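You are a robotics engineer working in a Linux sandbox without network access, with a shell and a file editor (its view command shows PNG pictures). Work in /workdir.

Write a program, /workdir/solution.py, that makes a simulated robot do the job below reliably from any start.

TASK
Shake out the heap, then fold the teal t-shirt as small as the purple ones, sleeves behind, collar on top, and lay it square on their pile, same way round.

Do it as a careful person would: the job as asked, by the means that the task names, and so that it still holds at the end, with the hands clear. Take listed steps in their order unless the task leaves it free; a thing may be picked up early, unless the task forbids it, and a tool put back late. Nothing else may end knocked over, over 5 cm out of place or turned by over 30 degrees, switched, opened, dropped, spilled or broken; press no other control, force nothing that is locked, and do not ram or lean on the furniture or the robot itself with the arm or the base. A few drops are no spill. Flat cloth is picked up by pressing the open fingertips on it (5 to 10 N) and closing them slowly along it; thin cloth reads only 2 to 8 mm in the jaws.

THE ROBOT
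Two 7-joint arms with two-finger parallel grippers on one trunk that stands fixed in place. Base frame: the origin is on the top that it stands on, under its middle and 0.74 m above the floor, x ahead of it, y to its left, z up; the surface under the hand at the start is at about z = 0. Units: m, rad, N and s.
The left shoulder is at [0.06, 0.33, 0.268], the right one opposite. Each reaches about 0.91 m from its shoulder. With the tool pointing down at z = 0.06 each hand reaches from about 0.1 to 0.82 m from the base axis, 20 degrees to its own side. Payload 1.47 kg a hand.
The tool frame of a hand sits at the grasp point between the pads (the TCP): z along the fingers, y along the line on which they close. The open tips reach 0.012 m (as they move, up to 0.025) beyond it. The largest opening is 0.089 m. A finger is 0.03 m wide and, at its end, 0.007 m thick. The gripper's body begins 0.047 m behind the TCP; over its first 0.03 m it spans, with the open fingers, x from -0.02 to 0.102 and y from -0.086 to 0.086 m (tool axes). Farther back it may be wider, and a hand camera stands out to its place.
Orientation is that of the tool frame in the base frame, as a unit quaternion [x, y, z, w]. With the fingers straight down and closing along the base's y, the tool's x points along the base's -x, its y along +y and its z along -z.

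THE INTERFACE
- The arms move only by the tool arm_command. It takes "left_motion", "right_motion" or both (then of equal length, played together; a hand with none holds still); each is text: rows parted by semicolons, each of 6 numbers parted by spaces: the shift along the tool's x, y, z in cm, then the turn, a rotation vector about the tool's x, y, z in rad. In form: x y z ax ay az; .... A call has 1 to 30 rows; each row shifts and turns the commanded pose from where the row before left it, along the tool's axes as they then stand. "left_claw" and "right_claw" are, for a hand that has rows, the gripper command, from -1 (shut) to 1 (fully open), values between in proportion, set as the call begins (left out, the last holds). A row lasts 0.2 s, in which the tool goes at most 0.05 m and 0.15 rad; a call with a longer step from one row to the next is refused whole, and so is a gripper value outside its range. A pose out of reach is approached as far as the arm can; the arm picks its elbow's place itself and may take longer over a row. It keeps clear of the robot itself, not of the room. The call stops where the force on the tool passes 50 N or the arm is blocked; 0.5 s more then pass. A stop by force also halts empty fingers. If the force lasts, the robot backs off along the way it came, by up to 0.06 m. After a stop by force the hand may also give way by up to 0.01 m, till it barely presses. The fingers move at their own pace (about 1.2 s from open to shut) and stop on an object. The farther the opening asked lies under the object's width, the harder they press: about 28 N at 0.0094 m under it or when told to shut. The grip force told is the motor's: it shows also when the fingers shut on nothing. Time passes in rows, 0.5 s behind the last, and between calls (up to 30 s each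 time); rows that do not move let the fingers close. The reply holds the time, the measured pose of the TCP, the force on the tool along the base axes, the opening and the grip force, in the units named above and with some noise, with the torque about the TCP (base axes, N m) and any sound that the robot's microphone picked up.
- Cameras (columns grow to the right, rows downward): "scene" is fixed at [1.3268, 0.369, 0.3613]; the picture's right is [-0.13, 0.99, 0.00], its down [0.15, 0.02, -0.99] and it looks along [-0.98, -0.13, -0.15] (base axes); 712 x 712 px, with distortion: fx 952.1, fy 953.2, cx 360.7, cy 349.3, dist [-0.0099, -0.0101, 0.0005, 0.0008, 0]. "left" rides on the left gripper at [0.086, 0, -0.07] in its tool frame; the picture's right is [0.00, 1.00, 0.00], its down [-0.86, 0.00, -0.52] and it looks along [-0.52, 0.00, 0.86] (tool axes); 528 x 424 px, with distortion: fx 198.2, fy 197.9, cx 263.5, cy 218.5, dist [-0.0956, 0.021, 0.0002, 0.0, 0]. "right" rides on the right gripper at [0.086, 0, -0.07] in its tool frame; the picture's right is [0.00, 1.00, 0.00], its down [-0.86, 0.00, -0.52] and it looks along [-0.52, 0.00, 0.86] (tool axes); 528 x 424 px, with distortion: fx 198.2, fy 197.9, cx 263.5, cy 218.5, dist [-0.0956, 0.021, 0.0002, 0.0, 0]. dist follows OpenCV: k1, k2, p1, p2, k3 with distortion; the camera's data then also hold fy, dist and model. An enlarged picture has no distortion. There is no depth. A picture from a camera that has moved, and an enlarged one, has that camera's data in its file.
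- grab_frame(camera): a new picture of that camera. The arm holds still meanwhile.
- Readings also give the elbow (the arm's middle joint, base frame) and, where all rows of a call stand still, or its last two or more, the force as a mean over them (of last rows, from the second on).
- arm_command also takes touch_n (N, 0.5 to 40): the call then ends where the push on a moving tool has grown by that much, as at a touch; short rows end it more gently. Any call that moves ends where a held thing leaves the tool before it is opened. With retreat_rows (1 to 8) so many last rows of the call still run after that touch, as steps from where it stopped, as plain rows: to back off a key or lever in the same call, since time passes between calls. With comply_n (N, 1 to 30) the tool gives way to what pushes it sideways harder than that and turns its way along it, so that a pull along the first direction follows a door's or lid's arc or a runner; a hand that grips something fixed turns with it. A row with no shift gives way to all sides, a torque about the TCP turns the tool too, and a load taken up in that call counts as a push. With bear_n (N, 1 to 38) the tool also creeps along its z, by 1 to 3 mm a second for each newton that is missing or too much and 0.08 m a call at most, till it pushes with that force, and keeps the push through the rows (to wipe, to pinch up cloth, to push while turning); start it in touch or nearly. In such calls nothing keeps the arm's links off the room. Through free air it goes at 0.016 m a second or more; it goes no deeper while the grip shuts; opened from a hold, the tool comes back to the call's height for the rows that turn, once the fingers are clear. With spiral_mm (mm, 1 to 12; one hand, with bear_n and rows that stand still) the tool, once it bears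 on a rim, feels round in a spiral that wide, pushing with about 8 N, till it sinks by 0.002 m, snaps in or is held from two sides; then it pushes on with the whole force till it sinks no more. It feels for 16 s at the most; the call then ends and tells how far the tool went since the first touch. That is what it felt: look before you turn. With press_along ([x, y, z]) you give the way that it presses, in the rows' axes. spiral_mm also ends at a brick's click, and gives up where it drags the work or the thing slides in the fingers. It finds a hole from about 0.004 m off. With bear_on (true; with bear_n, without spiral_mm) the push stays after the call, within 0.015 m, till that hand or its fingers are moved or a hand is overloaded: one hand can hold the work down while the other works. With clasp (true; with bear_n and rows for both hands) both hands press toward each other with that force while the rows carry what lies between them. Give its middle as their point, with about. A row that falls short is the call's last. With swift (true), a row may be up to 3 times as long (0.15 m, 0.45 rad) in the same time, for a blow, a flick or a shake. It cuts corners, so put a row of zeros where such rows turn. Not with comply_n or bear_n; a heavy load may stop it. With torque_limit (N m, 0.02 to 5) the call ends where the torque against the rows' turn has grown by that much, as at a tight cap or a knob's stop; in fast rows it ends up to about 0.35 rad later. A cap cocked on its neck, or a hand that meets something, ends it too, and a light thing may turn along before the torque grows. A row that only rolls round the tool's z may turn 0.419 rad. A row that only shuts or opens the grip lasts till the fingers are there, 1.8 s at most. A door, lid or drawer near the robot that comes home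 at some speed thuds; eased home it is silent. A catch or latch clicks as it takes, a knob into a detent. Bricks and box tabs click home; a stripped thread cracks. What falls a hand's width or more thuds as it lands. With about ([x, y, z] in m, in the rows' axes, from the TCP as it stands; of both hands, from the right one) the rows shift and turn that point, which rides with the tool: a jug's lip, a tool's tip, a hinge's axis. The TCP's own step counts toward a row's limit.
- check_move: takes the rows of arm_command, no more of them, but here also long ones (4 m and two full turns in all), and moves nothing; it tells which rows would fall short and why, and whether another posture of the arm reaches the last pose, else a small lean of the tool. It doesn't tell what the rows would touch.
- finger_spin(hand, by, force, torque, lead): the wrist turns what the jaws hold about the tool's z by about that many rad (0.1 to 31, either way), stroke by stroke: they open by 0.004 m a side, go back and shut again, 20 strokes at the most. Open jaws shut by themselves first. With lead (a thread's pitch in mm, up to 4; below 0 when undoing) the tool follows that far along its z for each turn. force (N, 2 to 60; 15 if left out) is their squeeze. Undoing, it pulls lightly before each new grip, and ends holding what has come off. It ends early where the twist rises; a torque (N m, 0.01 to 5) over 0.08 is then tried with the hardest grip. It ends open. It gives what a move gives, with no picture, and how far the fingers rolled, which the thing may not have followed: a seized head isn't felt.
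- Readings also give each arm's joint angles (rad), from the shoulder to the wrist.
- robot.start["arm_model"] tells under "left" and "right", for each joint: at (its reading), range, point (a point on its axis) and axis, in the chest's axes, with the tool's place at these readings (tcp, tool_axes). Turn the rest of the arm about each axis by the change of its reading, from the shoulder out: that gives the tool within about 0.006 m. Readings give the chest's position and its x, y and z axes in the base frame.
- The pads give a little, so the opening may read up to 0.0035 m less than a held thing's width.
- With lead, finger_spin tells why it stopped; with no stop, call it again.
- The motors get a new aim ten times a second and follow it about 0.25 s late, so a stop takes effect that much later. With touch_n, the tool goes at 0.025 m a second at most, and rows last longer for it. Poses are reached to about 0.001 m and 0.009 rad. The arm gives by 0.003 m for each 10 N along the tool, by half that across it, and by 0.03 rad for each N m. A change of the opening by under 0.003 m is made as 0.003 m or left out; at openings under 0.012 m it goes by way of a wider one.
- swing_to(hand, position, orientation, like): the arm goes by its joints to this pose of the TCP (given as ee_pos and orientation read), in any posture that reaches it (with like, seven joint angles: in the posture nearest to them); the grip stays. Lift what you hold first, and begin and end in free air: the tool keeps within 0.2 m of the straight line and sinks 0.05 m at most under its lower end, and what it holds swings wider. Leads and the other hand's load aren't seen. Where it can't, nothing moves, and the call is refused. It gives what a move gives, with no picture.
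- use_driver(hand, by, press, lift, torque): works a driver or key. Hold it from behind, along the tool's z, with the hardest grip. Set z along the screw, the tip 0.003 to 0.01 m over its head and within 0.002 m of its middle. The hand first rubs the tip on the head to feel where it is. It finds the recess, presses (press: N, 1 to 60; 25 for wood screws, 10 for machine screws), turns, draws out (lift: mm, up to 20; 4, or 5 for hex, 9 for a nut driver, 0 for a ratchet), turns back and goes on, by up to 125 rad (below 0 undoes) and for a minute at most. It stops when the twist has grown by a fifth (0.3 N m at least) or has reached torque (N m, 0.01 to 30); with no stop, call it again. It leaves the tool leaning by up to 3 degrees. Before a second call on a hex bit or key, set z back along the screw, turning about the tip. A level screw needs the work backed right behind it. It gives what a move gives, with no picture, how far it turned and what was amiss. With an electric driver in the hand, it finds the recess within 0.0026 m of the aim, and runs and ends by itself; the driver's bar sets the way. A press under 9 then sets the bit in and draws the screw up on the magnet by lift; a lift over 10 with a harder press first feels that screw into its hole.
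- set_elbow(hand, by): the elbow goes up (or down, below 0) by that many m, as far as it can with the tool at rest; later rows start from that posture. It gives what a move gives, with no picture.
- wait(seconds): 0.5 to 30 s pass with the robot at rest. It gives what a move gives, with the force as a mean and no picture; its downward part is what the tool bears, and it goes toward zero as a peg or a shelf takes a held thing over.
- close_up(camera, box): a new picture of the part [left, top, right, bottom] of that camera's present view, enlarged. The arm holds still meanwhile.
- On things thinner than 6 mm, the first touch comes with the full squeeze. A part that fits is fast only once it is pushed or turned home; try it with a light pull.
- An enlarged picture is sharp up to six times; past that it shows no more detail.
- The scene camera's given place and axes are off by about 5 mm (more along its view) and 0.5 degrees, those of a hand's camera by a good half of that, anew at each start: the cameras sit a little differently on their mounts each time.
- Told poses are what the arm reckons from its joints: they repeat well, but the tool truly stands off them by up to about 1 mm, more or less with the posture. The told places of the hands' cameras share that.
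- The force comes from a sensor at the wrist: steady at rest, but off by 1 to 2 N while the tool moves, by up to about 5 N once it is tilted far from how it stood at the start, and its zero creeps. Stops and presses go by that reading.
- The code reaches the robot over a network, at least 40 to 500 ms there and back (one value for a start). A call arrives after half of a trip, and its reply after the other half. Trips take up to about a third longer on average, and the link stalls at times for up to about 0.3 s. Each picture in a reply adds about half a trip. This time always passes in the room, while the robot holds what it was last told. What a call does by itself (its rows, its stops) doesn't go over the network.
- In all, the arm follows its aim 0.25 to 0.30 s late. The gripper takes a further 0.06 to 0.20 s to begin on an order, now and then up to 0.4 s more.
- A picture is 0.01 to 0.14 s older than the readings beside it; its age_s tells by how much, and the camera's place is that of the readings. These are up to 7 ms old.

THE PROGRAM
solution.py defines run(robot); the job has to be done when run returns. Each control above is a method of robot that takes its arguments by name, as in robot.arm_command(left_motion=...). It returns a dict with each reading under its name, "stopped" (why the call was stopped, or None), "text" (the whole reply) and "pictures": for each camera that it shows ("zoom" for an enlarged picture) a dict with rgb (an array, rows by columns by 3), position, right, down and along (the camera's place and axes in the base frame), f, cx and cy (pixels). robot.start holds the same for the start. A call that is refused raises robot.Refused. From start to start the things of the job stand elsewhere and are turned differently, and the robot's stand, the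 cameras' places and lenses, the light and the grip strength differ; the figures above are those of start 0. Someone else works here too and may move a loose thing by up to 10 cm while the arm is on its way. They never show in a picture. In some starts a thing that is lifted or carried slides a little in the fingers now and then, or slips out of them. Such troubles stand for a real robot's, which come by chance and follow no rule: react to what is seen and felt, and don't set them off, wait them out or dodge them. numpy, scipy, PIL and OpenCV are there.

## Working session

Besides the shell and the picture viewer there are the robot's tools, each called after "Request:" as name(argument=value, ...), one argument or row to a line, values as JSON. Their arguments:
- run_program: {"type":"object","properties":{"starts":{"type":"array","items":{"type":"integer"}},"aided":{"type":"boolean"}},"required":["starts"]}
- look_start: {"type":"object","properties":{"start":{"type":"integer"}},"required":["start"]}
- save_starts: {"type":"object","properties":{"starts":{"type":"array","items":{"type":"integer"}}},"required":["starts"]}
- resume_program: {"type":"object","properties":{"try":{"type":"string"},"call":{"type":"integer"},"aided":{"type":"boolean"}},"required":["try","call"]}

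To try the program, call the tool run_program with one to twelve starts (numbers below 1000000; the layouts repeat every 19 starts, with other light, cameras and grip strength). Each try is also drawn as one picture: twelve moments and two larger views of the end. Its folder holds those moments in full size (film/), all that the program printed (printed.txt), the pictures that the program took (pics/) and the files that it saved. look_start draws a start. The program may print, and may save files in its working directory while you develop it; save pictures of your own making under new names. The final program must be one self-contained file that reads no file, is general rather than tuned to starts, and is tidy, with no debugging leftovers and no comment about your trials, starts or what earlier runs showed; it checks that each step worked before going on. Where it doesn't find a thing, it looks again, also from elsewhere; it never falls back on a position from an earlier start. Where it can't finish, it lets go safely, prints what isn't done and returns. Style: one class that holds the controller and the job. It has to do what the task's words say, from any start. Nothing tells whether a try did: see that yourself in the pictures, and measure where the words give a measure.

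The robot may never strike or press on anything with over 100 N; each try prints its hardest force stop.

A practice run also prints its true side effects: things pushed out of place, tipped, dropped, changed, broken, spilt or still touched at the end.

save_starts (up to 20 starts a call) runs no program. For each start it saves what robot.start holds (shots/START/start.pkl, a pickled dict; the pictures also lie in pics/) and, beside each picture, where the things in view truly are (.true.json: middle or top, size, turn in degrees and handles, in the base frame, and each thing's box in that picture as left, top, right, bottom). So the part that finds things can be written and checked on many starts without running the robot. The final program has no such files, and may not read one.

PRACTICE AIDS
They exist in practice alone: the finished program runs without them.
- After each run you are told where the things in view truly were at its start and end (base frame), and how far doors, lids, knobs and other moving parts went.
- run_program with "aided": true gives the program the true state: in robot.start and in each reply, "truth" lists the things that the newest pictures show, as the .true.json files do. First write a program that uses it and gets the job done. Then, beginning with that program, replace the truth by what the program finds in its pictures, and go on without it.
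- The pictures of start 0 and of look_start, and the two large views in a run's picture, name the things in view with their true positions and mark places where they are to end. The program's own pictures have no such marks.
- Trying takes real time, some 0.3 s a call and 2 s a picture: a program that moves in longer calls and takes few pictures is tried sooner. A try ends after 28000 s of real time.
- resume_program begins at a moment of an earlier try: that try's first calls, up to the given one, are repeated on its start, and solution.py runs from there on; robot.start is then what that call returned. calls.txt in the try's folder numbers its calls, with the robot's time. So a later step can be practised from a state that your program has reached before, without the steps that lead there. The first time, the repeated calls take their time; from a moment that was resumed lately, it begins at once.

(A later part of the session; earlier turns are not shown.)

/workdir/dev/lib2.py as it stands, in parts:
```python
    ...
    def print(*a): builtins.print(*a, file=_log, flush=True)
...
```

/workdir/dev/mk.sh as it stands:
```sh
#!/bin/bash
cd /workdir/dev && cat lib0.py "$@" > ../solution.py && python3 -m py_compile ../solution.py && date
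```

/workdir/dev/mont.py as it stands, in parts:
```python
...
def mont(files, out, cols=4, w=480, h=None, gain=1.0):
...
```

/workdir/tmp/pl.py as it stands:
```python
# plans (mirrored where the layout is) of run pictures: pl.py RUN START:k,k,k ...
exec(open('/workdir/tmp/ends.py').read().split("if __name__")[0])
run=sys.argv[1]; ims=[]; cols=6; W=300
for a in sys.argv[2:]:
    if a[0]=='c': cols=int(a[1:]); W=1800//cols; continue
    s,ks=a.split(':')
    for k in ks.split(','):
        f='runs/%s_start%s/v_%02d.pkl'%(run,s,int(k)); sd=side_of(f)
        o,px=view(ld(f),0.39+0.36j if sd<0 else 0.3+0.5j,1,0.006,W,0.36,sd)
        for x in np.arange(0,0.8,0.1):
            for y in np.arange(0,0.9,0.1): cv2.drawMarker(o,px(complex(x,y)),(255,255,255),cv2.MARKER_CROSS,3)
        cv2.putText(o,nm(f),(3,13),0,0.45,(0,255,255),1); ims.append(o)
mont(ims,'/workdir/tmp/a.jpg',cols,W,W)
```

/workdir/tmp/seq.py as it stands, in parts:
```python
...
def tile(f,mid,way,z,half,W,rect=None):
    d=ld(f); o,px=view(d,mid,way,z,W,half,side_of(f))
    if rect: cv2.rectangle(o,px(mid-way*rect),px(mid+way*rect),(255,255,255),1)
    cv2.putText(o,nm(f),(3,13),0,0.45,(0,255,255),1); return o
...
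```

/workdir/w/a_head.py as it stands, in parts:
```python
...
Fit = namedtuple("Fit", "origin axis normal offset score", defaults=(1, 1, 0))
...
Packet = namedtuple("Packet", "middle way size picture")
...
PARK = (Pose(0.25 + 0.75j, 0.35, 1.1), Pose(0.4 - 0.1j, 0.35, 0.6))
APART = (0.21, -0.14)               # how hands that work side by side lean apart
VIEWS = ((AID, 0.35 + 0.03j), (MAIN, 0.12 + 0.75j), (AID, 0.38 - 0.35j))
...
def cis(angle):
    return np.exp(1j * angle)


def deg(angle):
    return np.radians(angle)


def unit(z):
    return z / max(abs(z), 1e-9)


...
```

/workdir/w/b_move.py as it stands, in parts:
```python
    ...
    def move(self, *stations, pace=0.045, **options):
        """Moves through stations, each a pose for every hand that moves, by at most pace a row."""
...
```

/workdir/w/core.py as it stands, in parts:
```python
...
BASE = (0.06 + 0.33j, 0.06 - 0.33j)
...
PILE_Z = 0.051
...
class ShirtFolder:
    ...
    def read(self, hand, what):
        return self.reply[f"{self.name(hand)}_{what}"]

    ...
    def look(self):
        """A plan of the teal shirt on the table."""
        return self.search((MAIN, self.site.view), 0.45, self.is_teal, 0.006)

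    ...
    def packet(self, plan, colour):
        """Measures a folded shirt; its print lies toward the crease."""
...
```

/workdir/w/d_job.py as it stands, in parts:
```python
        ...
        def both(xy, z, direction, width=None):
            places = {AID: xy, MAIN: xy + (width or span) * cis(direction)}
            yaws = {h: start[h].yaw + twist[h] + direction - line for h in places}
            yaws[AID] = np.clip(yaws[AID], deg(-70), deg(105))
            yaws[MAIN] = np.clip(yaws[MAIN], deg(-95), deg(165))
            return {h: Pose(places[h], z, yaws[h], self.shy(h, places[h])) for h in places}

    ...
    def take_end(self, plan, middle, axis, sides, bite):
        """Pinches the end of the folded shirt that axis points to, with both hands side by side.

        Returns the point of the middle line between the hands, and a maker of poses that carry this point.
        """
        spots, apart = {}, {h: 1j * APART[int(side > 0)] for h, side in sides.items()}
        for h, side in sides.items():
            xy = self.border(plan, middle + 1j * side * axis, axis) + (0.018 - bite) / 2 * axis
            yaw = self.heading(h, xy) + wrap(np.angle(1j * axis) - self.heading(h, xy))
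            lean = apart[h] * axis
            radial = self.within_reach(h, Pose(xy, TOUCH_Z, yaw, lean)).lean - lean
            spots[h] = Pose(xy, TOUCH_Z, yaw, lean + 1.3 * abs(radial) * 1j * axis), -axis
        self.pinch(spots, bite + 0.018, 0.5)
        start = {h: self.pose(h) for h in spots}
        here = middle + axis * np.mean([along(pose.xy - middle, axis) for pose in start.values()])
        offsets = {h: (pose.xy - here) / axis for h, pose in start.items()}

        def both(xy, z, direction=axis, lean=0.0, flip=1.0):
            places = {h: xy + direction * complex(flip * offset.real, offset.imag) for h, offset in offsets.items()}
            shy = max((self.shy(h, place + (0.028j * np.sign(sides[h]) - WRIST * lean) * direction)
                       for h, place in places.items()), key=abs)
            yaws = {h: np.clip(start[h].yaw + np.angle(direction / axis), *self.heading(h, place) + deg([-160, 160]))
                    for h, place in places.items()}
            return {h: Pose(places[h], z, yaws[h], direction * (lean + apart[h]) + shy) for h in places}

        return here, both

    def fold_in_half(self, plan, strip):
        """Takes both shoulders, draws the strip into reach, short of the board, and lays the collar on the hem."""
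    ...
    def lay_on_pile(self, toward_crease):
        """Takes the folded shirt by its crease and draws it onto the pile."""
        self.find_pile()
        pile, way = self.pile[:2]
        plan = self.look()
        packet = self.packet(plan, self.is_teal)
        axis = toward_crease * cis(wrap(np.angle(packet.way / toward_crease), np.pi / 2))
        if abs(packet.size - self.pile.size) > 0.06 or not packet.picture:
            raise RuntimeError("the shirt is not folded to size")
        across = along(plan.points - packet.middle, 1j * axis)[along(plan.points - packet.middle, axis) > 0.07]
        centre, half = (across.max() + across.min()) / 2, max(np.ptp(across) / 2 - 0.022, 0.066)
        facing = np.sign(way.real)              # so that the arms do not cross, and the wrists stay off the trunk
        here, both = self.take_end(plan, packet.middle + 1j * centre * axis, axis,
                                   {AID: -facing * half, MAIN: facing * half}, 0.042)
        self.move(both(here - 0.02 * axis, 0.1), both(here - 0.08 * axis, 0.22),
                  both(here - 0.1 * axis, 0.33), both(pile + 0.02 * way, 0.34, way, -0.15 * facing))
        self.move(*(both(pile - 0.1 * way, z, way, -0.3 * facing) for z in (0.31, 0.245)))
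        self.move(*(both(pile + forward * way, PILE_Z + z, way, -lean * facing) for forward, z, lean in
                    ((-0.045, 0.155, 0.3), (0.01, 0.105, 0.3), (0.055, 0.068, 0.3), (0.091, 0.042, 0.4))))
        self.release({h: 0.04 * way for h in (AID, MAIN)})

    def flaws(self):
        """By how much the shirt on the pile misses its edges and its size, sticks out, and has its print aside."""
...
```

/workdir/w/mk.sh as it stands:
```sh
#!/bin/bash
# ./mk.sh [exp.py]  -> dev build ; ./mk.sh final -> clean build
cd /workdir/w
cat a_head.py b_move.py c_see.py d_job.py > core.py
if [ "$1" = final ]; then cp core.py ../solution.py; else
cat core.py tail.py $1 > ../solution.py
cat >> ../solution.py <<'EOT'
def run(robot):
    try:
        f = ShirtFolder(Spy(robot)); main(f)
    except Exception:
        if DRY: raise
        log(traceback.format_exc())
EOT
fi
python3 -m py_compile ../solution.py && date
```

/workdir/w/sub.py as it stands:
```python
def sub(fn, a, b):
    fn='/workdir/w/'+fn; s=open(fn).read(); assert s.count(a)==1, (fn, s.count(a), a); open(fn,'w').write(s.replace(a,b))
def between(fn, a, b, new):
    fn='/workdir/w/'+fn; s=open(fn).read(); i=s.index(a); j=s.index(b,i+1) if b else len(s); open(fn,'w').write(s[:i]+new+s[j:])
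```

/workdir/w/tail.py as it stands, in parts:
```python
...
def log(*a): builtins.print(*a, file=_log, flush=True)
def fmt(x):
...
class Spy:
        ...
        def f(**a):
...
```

View /workdir/tmp/a.jpg

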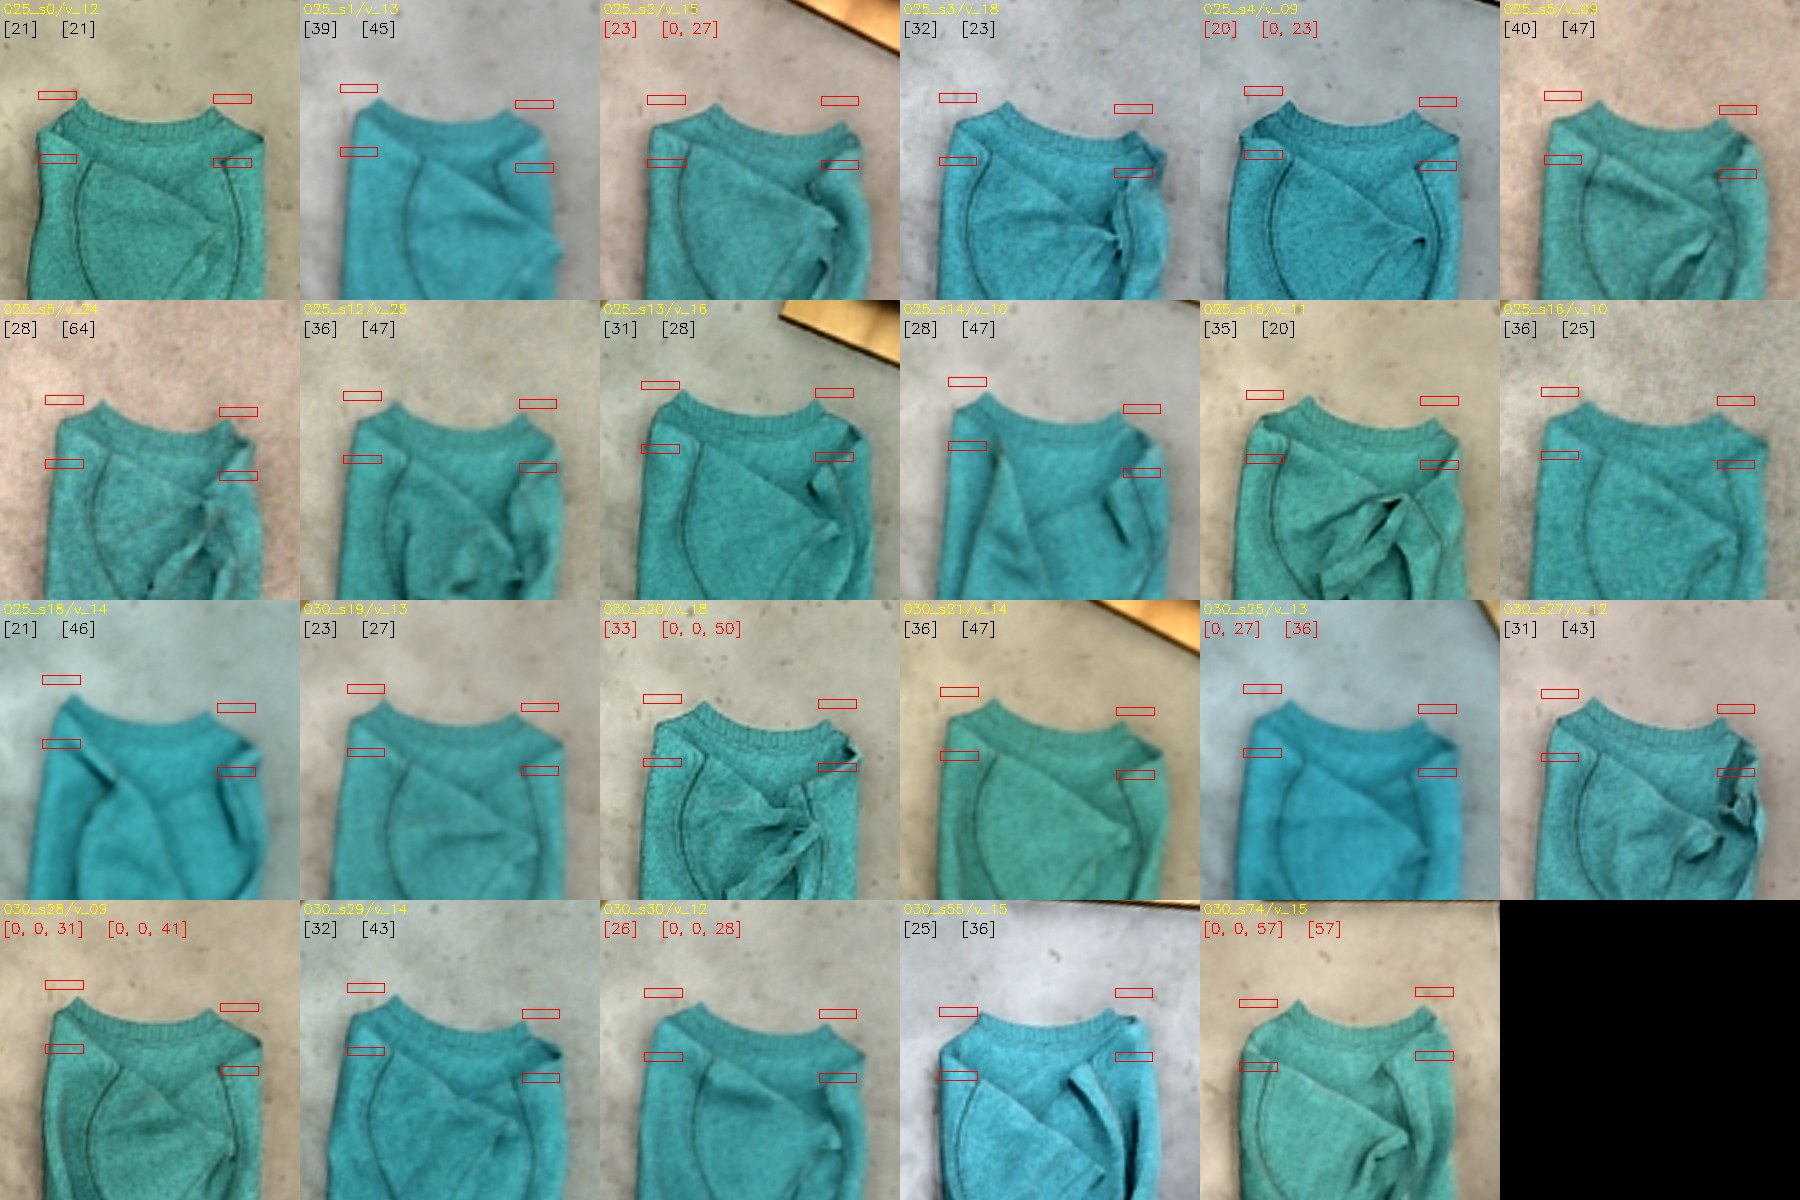

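```bash
cd /workdir/w; sed -n '95,103p' ../runs/030_start28/calls.txt | cut -c1-150; python3 - <<'E'
from sub import *
sub('d_job.py','lean = apart[h] * axis\n','lean = (apart[h] - SCOOP) * axis\n')
sub('a_head.py','APART = (','SCOOP = 0.12                        # tilt that puts the outer finger lowest, so that it gets under an edge\nAPART = (')
E
cat > x8.py <<'E'
SCOOP = 0.12
def main(f):
    f.edge = 0.553; f.pile = Packet(0.345 + 0.042j, unit(0.97 + 0.243j), 0.228 + 0.188j, 0.054 - 0.006j)
    plan = f.look(); ax = cis(deg(-52))
    f.fold_in_half(plan, Fit(0.132 + 0.647j, ax))
    f.look()
E
./mk.sh x8.py
```

```text
95 205.1 s arm_command
96 206.9 s arm_command
97 208.3 s arm_command
98 210.4 s swing_to
99 212.4 s arm_command
100 212.7 s close_up
101 214.7 s swing_to
102 217.5 s swing_to
103 219.9 s arm_command
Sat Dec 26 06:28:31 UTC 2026
```

Request:
resume_program(
  try="030_start28",
  call=99,
)

```text
start 28: the program ran to its end; ended at 238 s after 14 calls; force stops 0; side effects: none; picture: runs/031_start28/film.png
truly, at the start (base frame, m): teal painting t-shirt middle [0.321, 0.421, 0.032], its own corners (two of the hem, then the upper outer ends) [[0.336, 0.459, 0.001], [0.338, 0.407, 0.001], [0.33, 0.305, 0.003], [0.259, 0.46, 0.001]], the middle of its top edge [0.324, 0.386, 0.05], 20% lying open; folded purple t-shirt middle [0.351, 0.041, 0.04], turned 104.0 degrees; folded purple t-shirt middle [0.341, 0.028, 0.019], turned 101.0 degrees; t-shirt board middle [0.347, 0.035, 0.005], turned 103.0 degrees
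truly, at the end (base frame, m): teal painting t-shirt middle [0.328, 0.379, 0.015], its own corners (two of the hem, then the upper outer ends) [[0.249, 0.425, 0.002], [0.278, 0.427, 0.011], [0.315, 0.365, 0.005], [0.352, 0.417, 0.015]], the middle of its top edge [0.259, 0.477, 0.004], 27% lying open; folded purple t-shirt middle [0.351, 0.041, 0.04], turned 104.0 degrees; folded purple t-shirt middle [0.341, 0.028, 0.019], turned 101.0 degrees; t-shirt board middle [0.347, 0.035, 0.005], turned 103.0 degrees; yellow duster middle [0.132, 0.924, 0.02], its own corners [[0.075, 0.893, 0.001], [0.036, 0.97, 0.001], [0.128, 0.898, 0.047], [0.19, 0.85, 0.001]], 21% lying open
```

```bash
cd /workdir; cut -c1-120 runs/031_start28/log.txt; python3 - <<'E'
exec(open('/workdir/tmp/seq.py').read().split("if __name__")[0])
ims=[]
for f in ('runs/030_start28/v_11.pkl','runs/031_start28/v_02.pkl'):
    pk=F.packet(F.plan(ld(f)['pic'],F.is_teal,0.012),F.is_teal); print(np.round(pk.size,3))
    ims.append(tile(f,pk.middle,cis(deg(-52)),0.012,0.18,500,0.1145+0.0945j))
mont(ims,'/workdir/tmp/a.jpg',2,500,500)
E
```

```text
  #1 t=213.4/1 swi l p=[0.32 0.5  0.45] F=[0.3 0.2 0. ] w=0.0888 e=[-0.06  0.27  0.53] q=[-0.5 -0.7 -0.   2.  -0.   1.6 
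  #2 PIC v_01 left 
> fold_in_half [plan Fit(O=(0.132,0.647) th=-52 n=0 off=1.000 sc=0.000)] 
> pinch [{1:[(0.323,0.289,0.033 y38 l14@68) (-0.616,0.788)] 0:[(0.442,0.364,0.033 y38 l11@177) (-0.616,0.788)]} 0.044 0.
  #3 t=215.8/4 swi l p=[0.46  0.363 0.133] F=[0.4 0.5 0.1] w=0.0888 e=[0.12 0.33 0.56] q=[-0.1  0.   0.   2.3 -0.   1.  
  #4 t=217.9/5 swi r p=[0.313 0.267 0.132] F=[-0.4  0.9 -0.2] w=0.0247 e=[ 0.14 -0.15  0.5 ] q=[ 1.2  0.5  0.   1.7 -0. 
  #5 t=219.7/10 arm l p=[0.442 0.363 0.033] F=[ 0.1  0.2 -0.1] w=0.0439 e=[0.17 0.34 0.54] q=[-0.1  0.2  0.   2.4 -0.   
  #5 t=219.7/10 arm r p=[0.324 0.288 0.033] F=[-0.1  0.8 -0.4] w=0.0439 e=[ 0.16 -0.11  0.44] q=[ 1.1  0.8  0.   1.6 -0.
  #6 t=221.1/17 arm r p=[0.324 0.288 0.029] F=[-1.4 -1.1  6.3] w=0.0444 e=[ 0.16 -0.11  0.44] q=[ 1.2  0.8  0.   1.6 -0.
  #7 t=222.9/29 arm r p=[0.311 0.306 0.029] F=[ 0.5 -0.5  6.5] w=0.0024 e=[ 0.15 -0.1   0.43] q=[ 1.2  0.8  0.   1.5 -0.
  #8 t=224.3/40 arm l p=[0.443 0.362 0.028] F=[-1.2 -2.4  7. ] w=0.0449 e=[0.17 0.34 0.54] q=[-0.1  0.2  0.   2.4 -0.   
  #9 t=226.2/54 arm l p=[0.43  0.381 0.029] F=[ 0.8 -1.5  6.6] w=0.0031 e=[0.17 0.34 0.55] q=[-0.1  0.2  0.   2.4 -0.1  
  #10 t=229.4/74 arm l p=[0.583 0.184 0.107] F=[-0.1 -0.1 -0.1] w=0.0029 e=[0.23 0.31 0.51] q=[0.1 0.4 0.2 1.8 0.1 1.  0
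  #10 t=229.4/74 arm r p=[0.463 0.11  0.106] F=[ 0.   0.5 -0.6] w=0.0024 e=[ 0.17 -0.2   0.51] q=[ 0.9  0.4 -0.1  1.9 -0
  #11 t=233.8/100 arm l p=[0.332 0.506 0.045] F=[ 0.2 -0.3 -0.1] w=0.0029 e=[0.17 0.38 0.54] q=[-0.3  0.2 -0.2  2.3  0. 
  #11 t=233.8/100 arm r p=[0.231 0.407 0.047] F=[-0.6  1.6 -0.1] w=0.0024 e=[ 0.15 -0.08  0.39] q=[1.2 1.  0.2 1.3 0.1 0
  #12 t=235.2/106 arm l p=[0.332 0.506 0.045] F=[0.1 0.2 0.1] w=0.0247 e=[0.17 0.38 0.54] q=[-0.3  0.2 -0.2  2.3  0.   1
  #12 t=235.2/106 arm r p=[0.232 0.407 0.048] F=[-0.7  1.3 -0.4] w=0.0252 e=[ 0.15 -0.08  0.39] q=[1.2 1.  0.2 1.3 0.1 0
  #13 t=237.1/113 arm l p=[0.314 0.53  0.049] F=[ 0.2  0.1 -0.1] w=0.0247 e=[0.16 0.38 0.54] q=[-0.4  0.2 -0.2  2.3 -0. 
  #13 t=237.1/113 arm r p=[0.214 0.43  0.051] F=[-0.7  1.8 -0.1] w=0.0252 e=[ 0.14 -0.07  0.38] q=[1.2 1.  0.2 1.3 0.1 0
  #14 t=238.1/117 arm l p=[0.315 0.531 0.051] F=[0.4 0.7 1. ] w=0.0247 e=[0.16 0.38 0.54] q=[-0.4  0.2 -0.2  2.3 -0.   1
  #14 t=238.1/117 arm r p=[0.214 0.432 0.056] F=[-0.2  2.3  1.7] w=0.0252 e=[ 0.14 -0.07  0.38] q=[1.2 1.  0.2 1.3 0.1 0
  STOPPED stopped in row 2 (left hand): the arm was blocked (arm near the other arm); the commanded pose is now the meas
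! fold_in_half failed: stopped in row 2 (left hand): the arm was blocked (arm near the other arm); the commanded pose is
Traceback (most recent call last):
  File "solution.py", line 937, in run
    f = ShirtFolder(Spy(robot)); main(f)
                                 ~~~~^^^
  File "solution.py", line 933, in main
    f.fold_in_half(plan, Fit(0.132 + 0.647j, ax))
    ~~~~~~~~~~~~~~^^^^^^^^^^^^^^^^^^^^^^^^^^^^^^^
  File "solution.py", line 917, in g
    try: r = f(self, *a, **k)
             ~^^^^^^^^^^^^^^^
  File "solution.py", line 791, in fold_in_half
    self.release({h: -0.03 * axis for h in (AID, MAIN)})
    ~~~~~~~~~~~~^^^^^^^^^^^^^^^^^^^^^^^^^^^^^^^^^^^^^^^^
  File "solution.py", line 256, in release
    self.move({h: p._replace(xy=p.xy - 0.05 * p.lean, z=p.z + 0.085) for h, p in poses.items()})
    ~~~~~~~~~^^^^^^^^^^^^^^^^^^^^^^^^^^^^^^^^^^^^^^^^^^^^^^^^^^^^^^^^^^^^^^^^^^^^^^^^^^^^^^^^^^^
  File "solution.py", line 181, in move
    self.play(paths, swift=pace > 0.045, **options)
    ~~~~~~~~~^^^^^^^^^^^^^^^^^^^^^^^^^^^^^^^^^^^^^^
  File "solution.py", line 163, in play
    self.call("arm_command", **arguments, **options)
    ~~~~~~~~~^^^^^^^^^^^^^^^^^^^^^^^^^^^^^^^^^^^^^^^
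  File "solution.py", line 114, in call
    raise RuntimeError(self.reply["stopped"])
RuntimeError: stopped in row 2 (left hand): the arm was blocked (arm near the other arm); the commanded pose is now the 
Traceback (most recent call last):
  File "<stdin>", line 1, in <module>
  File "<string>", line 2
    exec(open('/workdir/tmp/ends.py').read().split("
                                                   ^
SyntaxError: unterminated string literal (detected at line 2)
```

View /workdir/tmp/a.jpg

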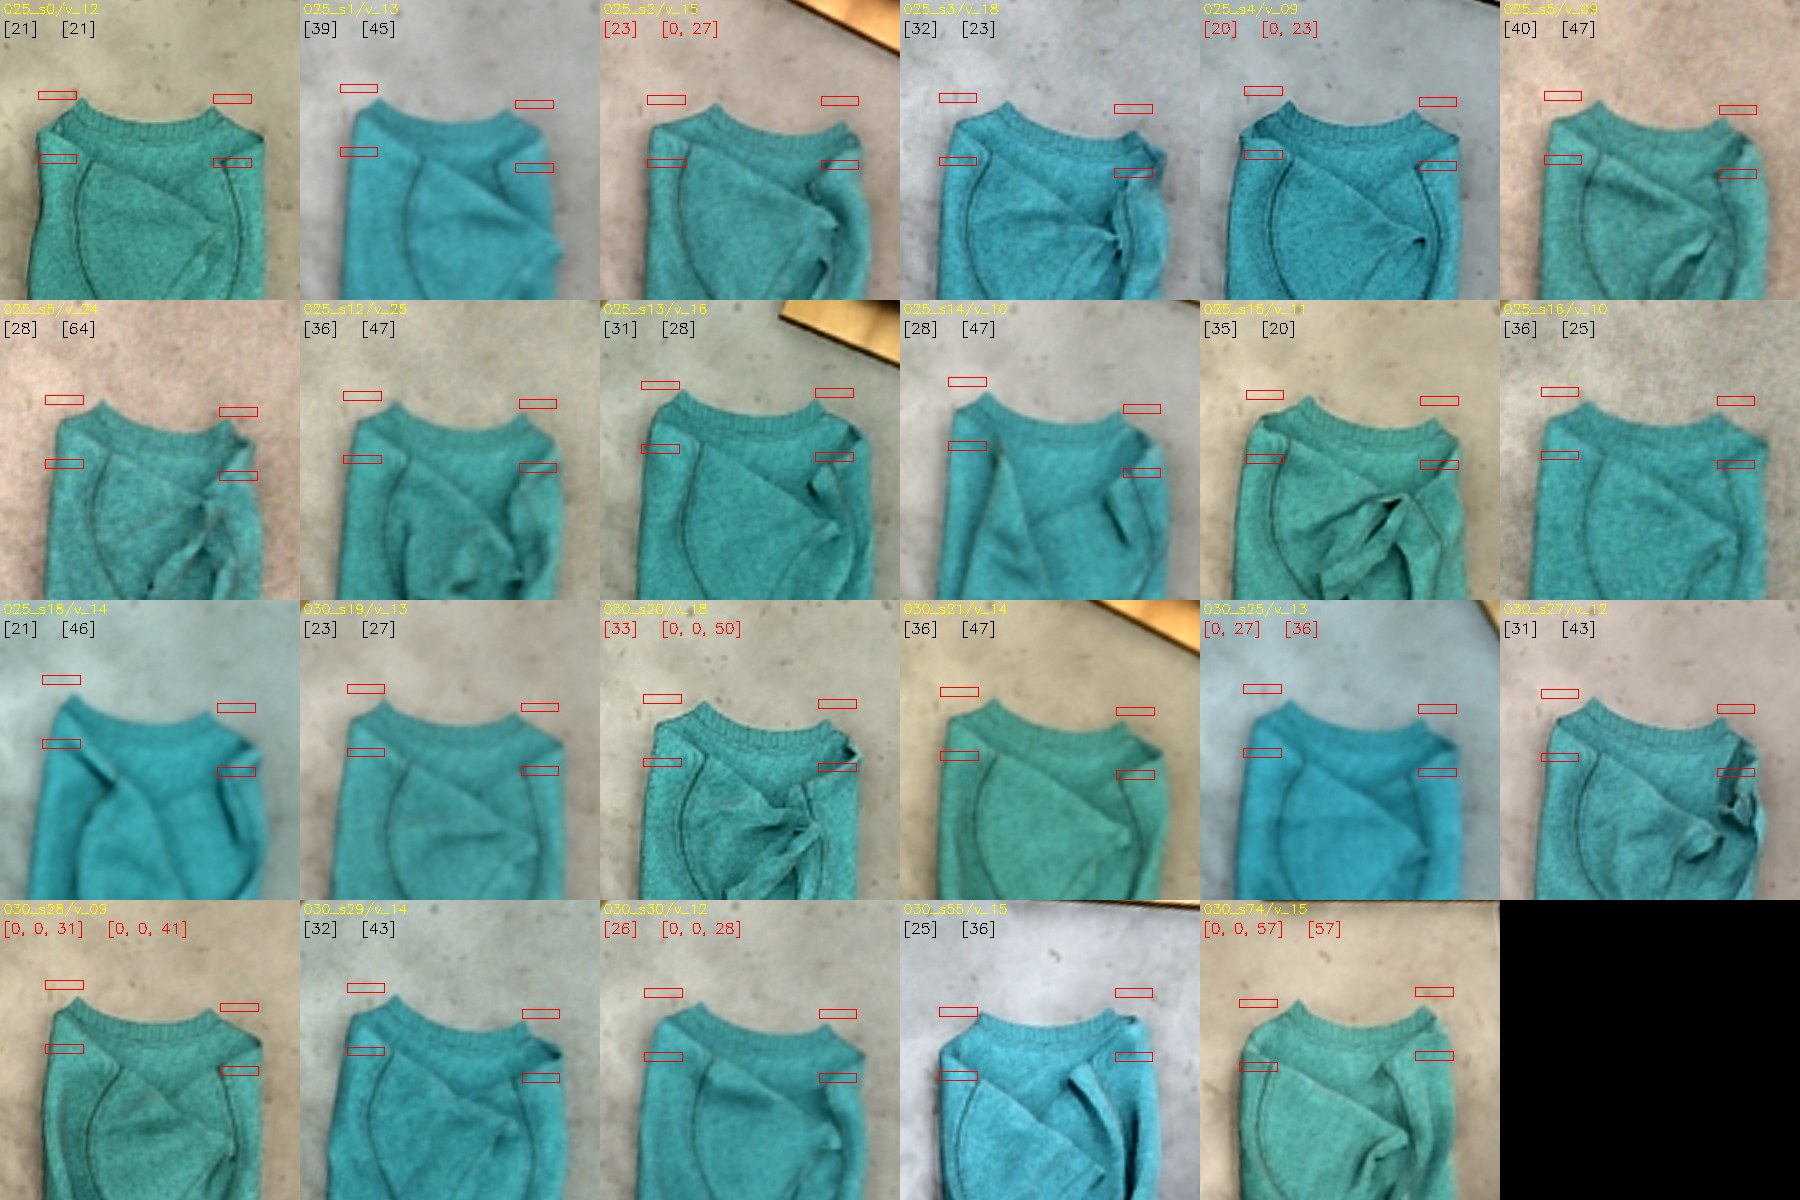

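```bash
cd /workdir/w; python3 - <<'E'
from sub import *
sub('b_move.py','''        self.move({h: p._replace(xy=p.xy - 0.05 * p.lean, z=p.z + 0.085) for h, p in poses.items()})
''','''        back = {h: unit(BASE[h] - p.xy) * np.clip(abs(BASE[h] - p.xy) - 0.62, 0, 0.09) for h, p in poses.items()}
        self.move(*({h: p._replace(xy=p.xy - k * 0.05 * p.lean + k * k * back[h], z=p.z + k * 0.085)
                     for h, p in poses.items()} for k in (0.4, 1)))
''')
E
cat > x8.py <<'E'
SCOOP = 0.12
def main(f):
    f.edge = 0.553; f.pile = Packet(0.345 + 0.042j, unit(0.97 + 0.243j), 0.228 + 0.188j, 0.054 - 0.006j)
    plan = f.look(); ax = cis(deg(-52))
    f.fold_in_half(plan, Fit(0.132 + 0.647j, ax))
    f.lay_on_pile(ax)
    f.flaws()
    log("* pile", fmt(list(f.pile)), f.side, f.edge)
E
python3 - <<'E'
from sub import *
sub('d_job.py','''        pile, way = self.pile[:2]
''','''        way = self.pile.way
        pile = self.pile.middle - (0.006 + 0.011j) * way
''')
sub('d_job.py','''        self.move(*(both(pile + forward * way, PILE_Z + z, way, -lean * facing) for forward, z, lean in
''','''        pile -= 0.033 * way * (facing < 0)      # fingers that lean ahead draw the shirt on as they leave
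        self.move(*(both(pile + forward * way, PILE_Z + z, way, -lean * facing) for forward, z, lean in
''')
E
./mk.sh x8.py; sed -i 's/split("if __name__")/split("if __na"+"me__")/' ../tmp/seq.py ../tmp/sh.py ../tmp/pl.py; sed -n '/^> lay_on/,$p' ../runs/030_start74/log.txt | cut -c1-140
```

```text
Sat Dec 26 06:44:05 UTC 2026
> lay_on_pile [(-0.028,-1.000)] 
  #202 t=388.6/2045 swi r p=[ 0.25 -0.75  0.35] F=[0.  0.4 0.5] w=0.0251 e=[ 0.07 -0.37  0.56] q=[-0.7 -0.1 -0.5  1.8 -0.   1.4 -0. ]
  #203 t=390.2/2046 swi l p=[0.212 0.079 0.34 ] F=[ 0.2 -0.1  0.3] w=0.0247 e=[-0.08  0.45  0.5 ] q=[ 0.7 -0.8  0.2  2.4  0.2  1.3 -0.2]
  #204 t=392.2/2048 arm l p=[0.212 0.079 0.34 ] F=[ 0.1 -0.1  0.1] w=0.0889 e=[-0.08  0.45  0.5 ] q=[ 0.7 -0.8  0.2  2.4  0.2  1.3 -0.2]
  #205 PIC v_16 left 
= packet [(0.206,-0.093) (-1.000,0.028) (0.218,0.191) (0.057,-0.000)]
  #206 t=394.4/2051 swi l p=[0.401 0.101 0.35 ] F=[ 0.2 -0.1  0.1] w=0.0889 e=[0.04 0.33 0.56] q=[ 0.4 -0.2  0.2  1.9  0.   1.4 -0. ]
  #207 t=396.9/2054 swi r p=[ 0.361 -0.361  0.45 ] F=[-0.6  0.6  0.1] w=0.0251 e=[-0.08 -0.33  0.53] q=[-0.  -0.7 -0.1  2.  -0.   1.6  0. ]
  #208 t=399.6/2056 arm r p=[ 0.359 -0.36   0.45 ] F=[-0.3  0.6 -0.1] w=0.0889 e=[-0.08 -0.33  0.53] q=[-0.  -0.7 -0.   2.  -0.   1.6  0. ]
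  #209 PIC v_17 right 
= packet [(0.296,0.250) (-0.071,-0.997) (0.218,0.176) (0.047,-0.013)]
> pinch [{1:[(0.356,0.153,0.033 y-4 l8@176) (0.071,0.997)] 0:[(0.224,0.159,0.033 y-4 l18@-4) (0.071,0.997)]} 0.060 0.500] 
  #210 t=402.9/2060 swi r p=[ 0.192 -0.162  0.133] F=[-0.7  0.2 -0.1] w=0.0889 e=[ 0.12 -0.54  0.47] q=[ 1.7 -1.  -0.6  3.  -0.7  1.3  1.6]
  #211 t=405.0/2063 swi l p=[ 0.37  -0.153  0.133] F=[-0.2 -0.1 -0.2] w=0.0889 e=[0.17 0.18 0.5 ] q=[0.9 0.5 0.  1.6 0.1 1.1 1. ]
  #212 t=406.6/2070 arm l p=[ 0.356 -0.153  0.034] F=[-0.1 -0.7  0.9] w=0.0600 e=[0.18 0.16 0.48] q=[0.9 0.6 0.  1.8 0.1 0.8 1. ]
  #212 t=406.6/2070 arm r p=[ 0.224 -0.16   0.032] F=[-0.7  0.5  0.2] w=0.0600 e=[ 0.12 -0.45  0.53] q=[ 1.7 -0.5 -1.   3.  -1.2  0.7  1.7]
  #213 t=407.9/2084 arm l p=[ 0.356 -0.154  0.03 ] F=[-0.3 -0.1  4.1] w=0.0604 e=[0.18 0.15 0.47] q=[0.9 0.6 0.  1.8 0.1 0.8 1. ]
  #214 t=410.2/2113 arm l p=[ 0.361 -0.184  0.033] F=[0.5 1.3 8.6] w=0.0084 e=[0.19 0.14 0.46] q=[1.  0.7 0.  1.6 0.1 0.9 1. ]
  #215 t=411.6/2129 arm r p=[ 0.224 -0.159  0.027] F=[-0.8 -0.5  4.4] w=0.0600 e=[ 0.12 -0.44  0.54] q=[ 1.7 -0.5 -1.   3.  -1.2  0.7  1.8]
  #216 t=413.8/2164 arm r p=[ 0.227 -0.187  0.032] F=[-1.5  0.7 13.7] w=0.0076 e=[ 0.1  -0.48  0.52] q=[ 1.5 -0.6 -1.   3.1 -1.3  0.7  1.6]
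  #217 t=419.4/2235 arm l p=[0.192 0.159 0.347] F=[-1.1 -3.2 17.8] w=0.0076 e=[-0.11  0.39  0.5 ] q=[ 0.4 -0.8  0.2  2.3  0.3  1.8  2.1]
  #217 t=419.4/2235 arm r p=[0.187 0.026 0.325] F=[  1.7   3.4 -17.6] w=0.0068 e=[ 0.25 -0.45  0.46] q=[ 2.4 -0.9 -0.9  2.2 -0.5  1.4  0.1]
  #218 t=421.9/2269 arm l p=[0.309 0.17  0.234] F=[ 0.  -0.9  0.4] w=0.0076 e=[-0.    0.35  0.56] q=[ 0.3 -0.4  0.1  2.4  0.2  1.4  1.9]
  #218 t=421.9/2269 arm r p=[0.311 0.036 0.256] F=[1.1 1.5 0.5] w=0.0068 e=[ 0.28 -0.44  0.44] q=[ 2.5 -1.  -1.3  2.1 -0.6  1.3 -0.2]
  #219 t=424.9/2310 arm l p=[0.121 0.16  0.093] F=[ 0.8 -0.4  0.9] w=0.0076 e=[-0.05  0.38  0.54] q=[ 0.5 -0.6  0.3  3.   0.6  1.2  2. ]
  #219 t=424.9/2310 arm r p=[0.118 0.026 0.093] F=[2.  0.6 1.6] w=0.0068 e=[ 0.3  -0.44  0.4 ] q=[ 2.5 -1.1 -1.6  2.7 -0.8  0.7  0.1]
  #220 PIC v_18 scene 
  #221 t=426.6/2332 arm l p=[0.12  0.16  0.093] F=[-0.3  0.   0.5] w=0.0243 e=[-0.05  0.38  0.54] q=[ 0.6 -0.6  0.3  3.   0.6  1.2  2. ]
  #221 t=426.6/2332 arm r p=[0.118 0.026 0.093] F=[1.6 0.4 2. ] w=0.0247 e=[ 0.3  -0.44  0.4 ] q=[ 2.5 -1.1 -1.6  2.7 -0.8  0.7  0.1]
  #222 t=427.5/2340 arm l p=[0.081 0.159 0.096] F=[ 0.6 -0.3 -0.2] w=0.0247 e=[-0.08  0.42  0.52] q=[ 0.7 -0.7  0.3  3.   0.6  1.2  2.1]
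  #222 t=427.5/2340 arm r p=[0.078 0.025 0.097] F=[1.6 0.7 1.6] w=0.0247 e=[ 0.3  -0.42  0.41] q=[ 2.6 -1.  -1.6  2.7 -0.9  0.6  0.2]
  #223 t=428.9/2349 arm l p=[0.107 0.161 0.182] F=[ 0.  -0.1 -0.1] w=0.0247 e=[-0.1   0.42  0.5 ] q=[ 0.6 -0.8  0.2  2.8  0.5  1.5  2.1]
  #223 t=428.9/2349 arm r p=[0.105 0.009 0.181] F=[1.7 0.5 1.6] w=0.0247 e=[ 0.29 -0.48  0.39] q=[ 2.4 -1.2 -1.2  2.7 -0.7  0.9  0.1]
  #224 t=433.3/2354 swi r p=[ 0.25  -0.75   0.349] F=[0.  0.4 0.5] w=0.0247 e=[ 0.07 -0.37  0.56] q=[-0.7 -0.1 -0.5  1.8 -0.   1.4 -0. ]
  #225 t=436.6/2357 swi l p=[0.21  0.093 0.34 ] F=[ 0.  -0.2  0. ] w=0.0247 e=[-0.05  0.49  0.5 ] q=[ 1.  -0.9  0.   2.5  0.   1.3 -0. ]
  #226 t=438.6/2359 arm l p=[0.21  0.093 0.34 ] F=[ 0.  -0.1  0.1] w=0.0889 e=[-0.05  0.49  0.5 ] q=[ 1.  -0.9  0.   2.5  0.   1.3 -0. ]
  #227 PIC v_19 left 
= packet [(0.173,-0.101) (-1.000,0.020) (0.216,0.200) (0.051,-0.017)]
= flaws [[ 0.028 -0.046  0.007 -0.009] [-0.017 -0.003] [0.014 0.017 0.021 0.012] (0.032,-0.008)]
* pile [(0.210,-0.093) (-1.000,0.028) (0.234,0.203) (0.057,-0.000)] -1 0.6390000000000003
  #228 PIC v_20 scene 
  #229 t=441.8/2364 swi l p=[0.4   0.1   0.349] F=[ 0.1 -0.1  0.1] w=0.0889 e=[0.04 0.33 0.56] q=[ 0.4 -0.2  0.2  1.9  0.   1.4 -0. ]
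```

Request:
resume_program(
  try="030_start28",
  call=99,
)

```text
start 28: the program ran to its end; ended at 290 s after 41 calls; force stops 0; side effects: none; picture: runs/032_start28/film.png
truly, at the start (base frame, m): teal painting t-shirt middle [0.321, 0.421, 0.032], its own corners (two of the hem, then the upper outer ends) [[0.336, 0.459, 0.001], [0.338, 0.407, 0.001], [0.33, 0.305, 0.003], [0.259, 0.46, 0.001]], the middle of its top edge [0.324, 0.386, 0.05], 20% lying open; folded purple t-shirt middle [0.351, 0.041, 0.04], turned 104.0 degrees; folded purple t-shirt middle [0.341, 0.028, 0.019], turned 101.0 degrees; t-shirt board middle [0.347, 0.035, 0.005], turned 103.0 degrees
truly, at the end (base frame, m): teal painting t-shirt middle [0.355, 0.047, 0.066], its own corners (two of the hem, then the upper outer ends) [[0.257, 0.004, 0.052], [0.274, 0.032, 0.074], [0.35, 0.038, 0.055], [0.321, 0.068, 0.068]], the middle of its top edge [0.243, 0.035, 0.055], 27% lying open; folded purple t-shirt middle [0.351, 0.041, 0.04], turned 104.0 degrees; folded purple t-shirt middle [0.341, 0.028, 0.019], turned 101.0 degrees; t-shirt board middle [0.347, 0.035, 0.005], turned 103.0 degrees; yellow duster middle [0.132, 0.924, 0.02], its own corners [[0.075, 0.893, 0.001], [0.036, 0.97, 0.001], [0.128, 0.898, 0.047], [0.19, 0.85, 0.001]], 21% lying open
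```

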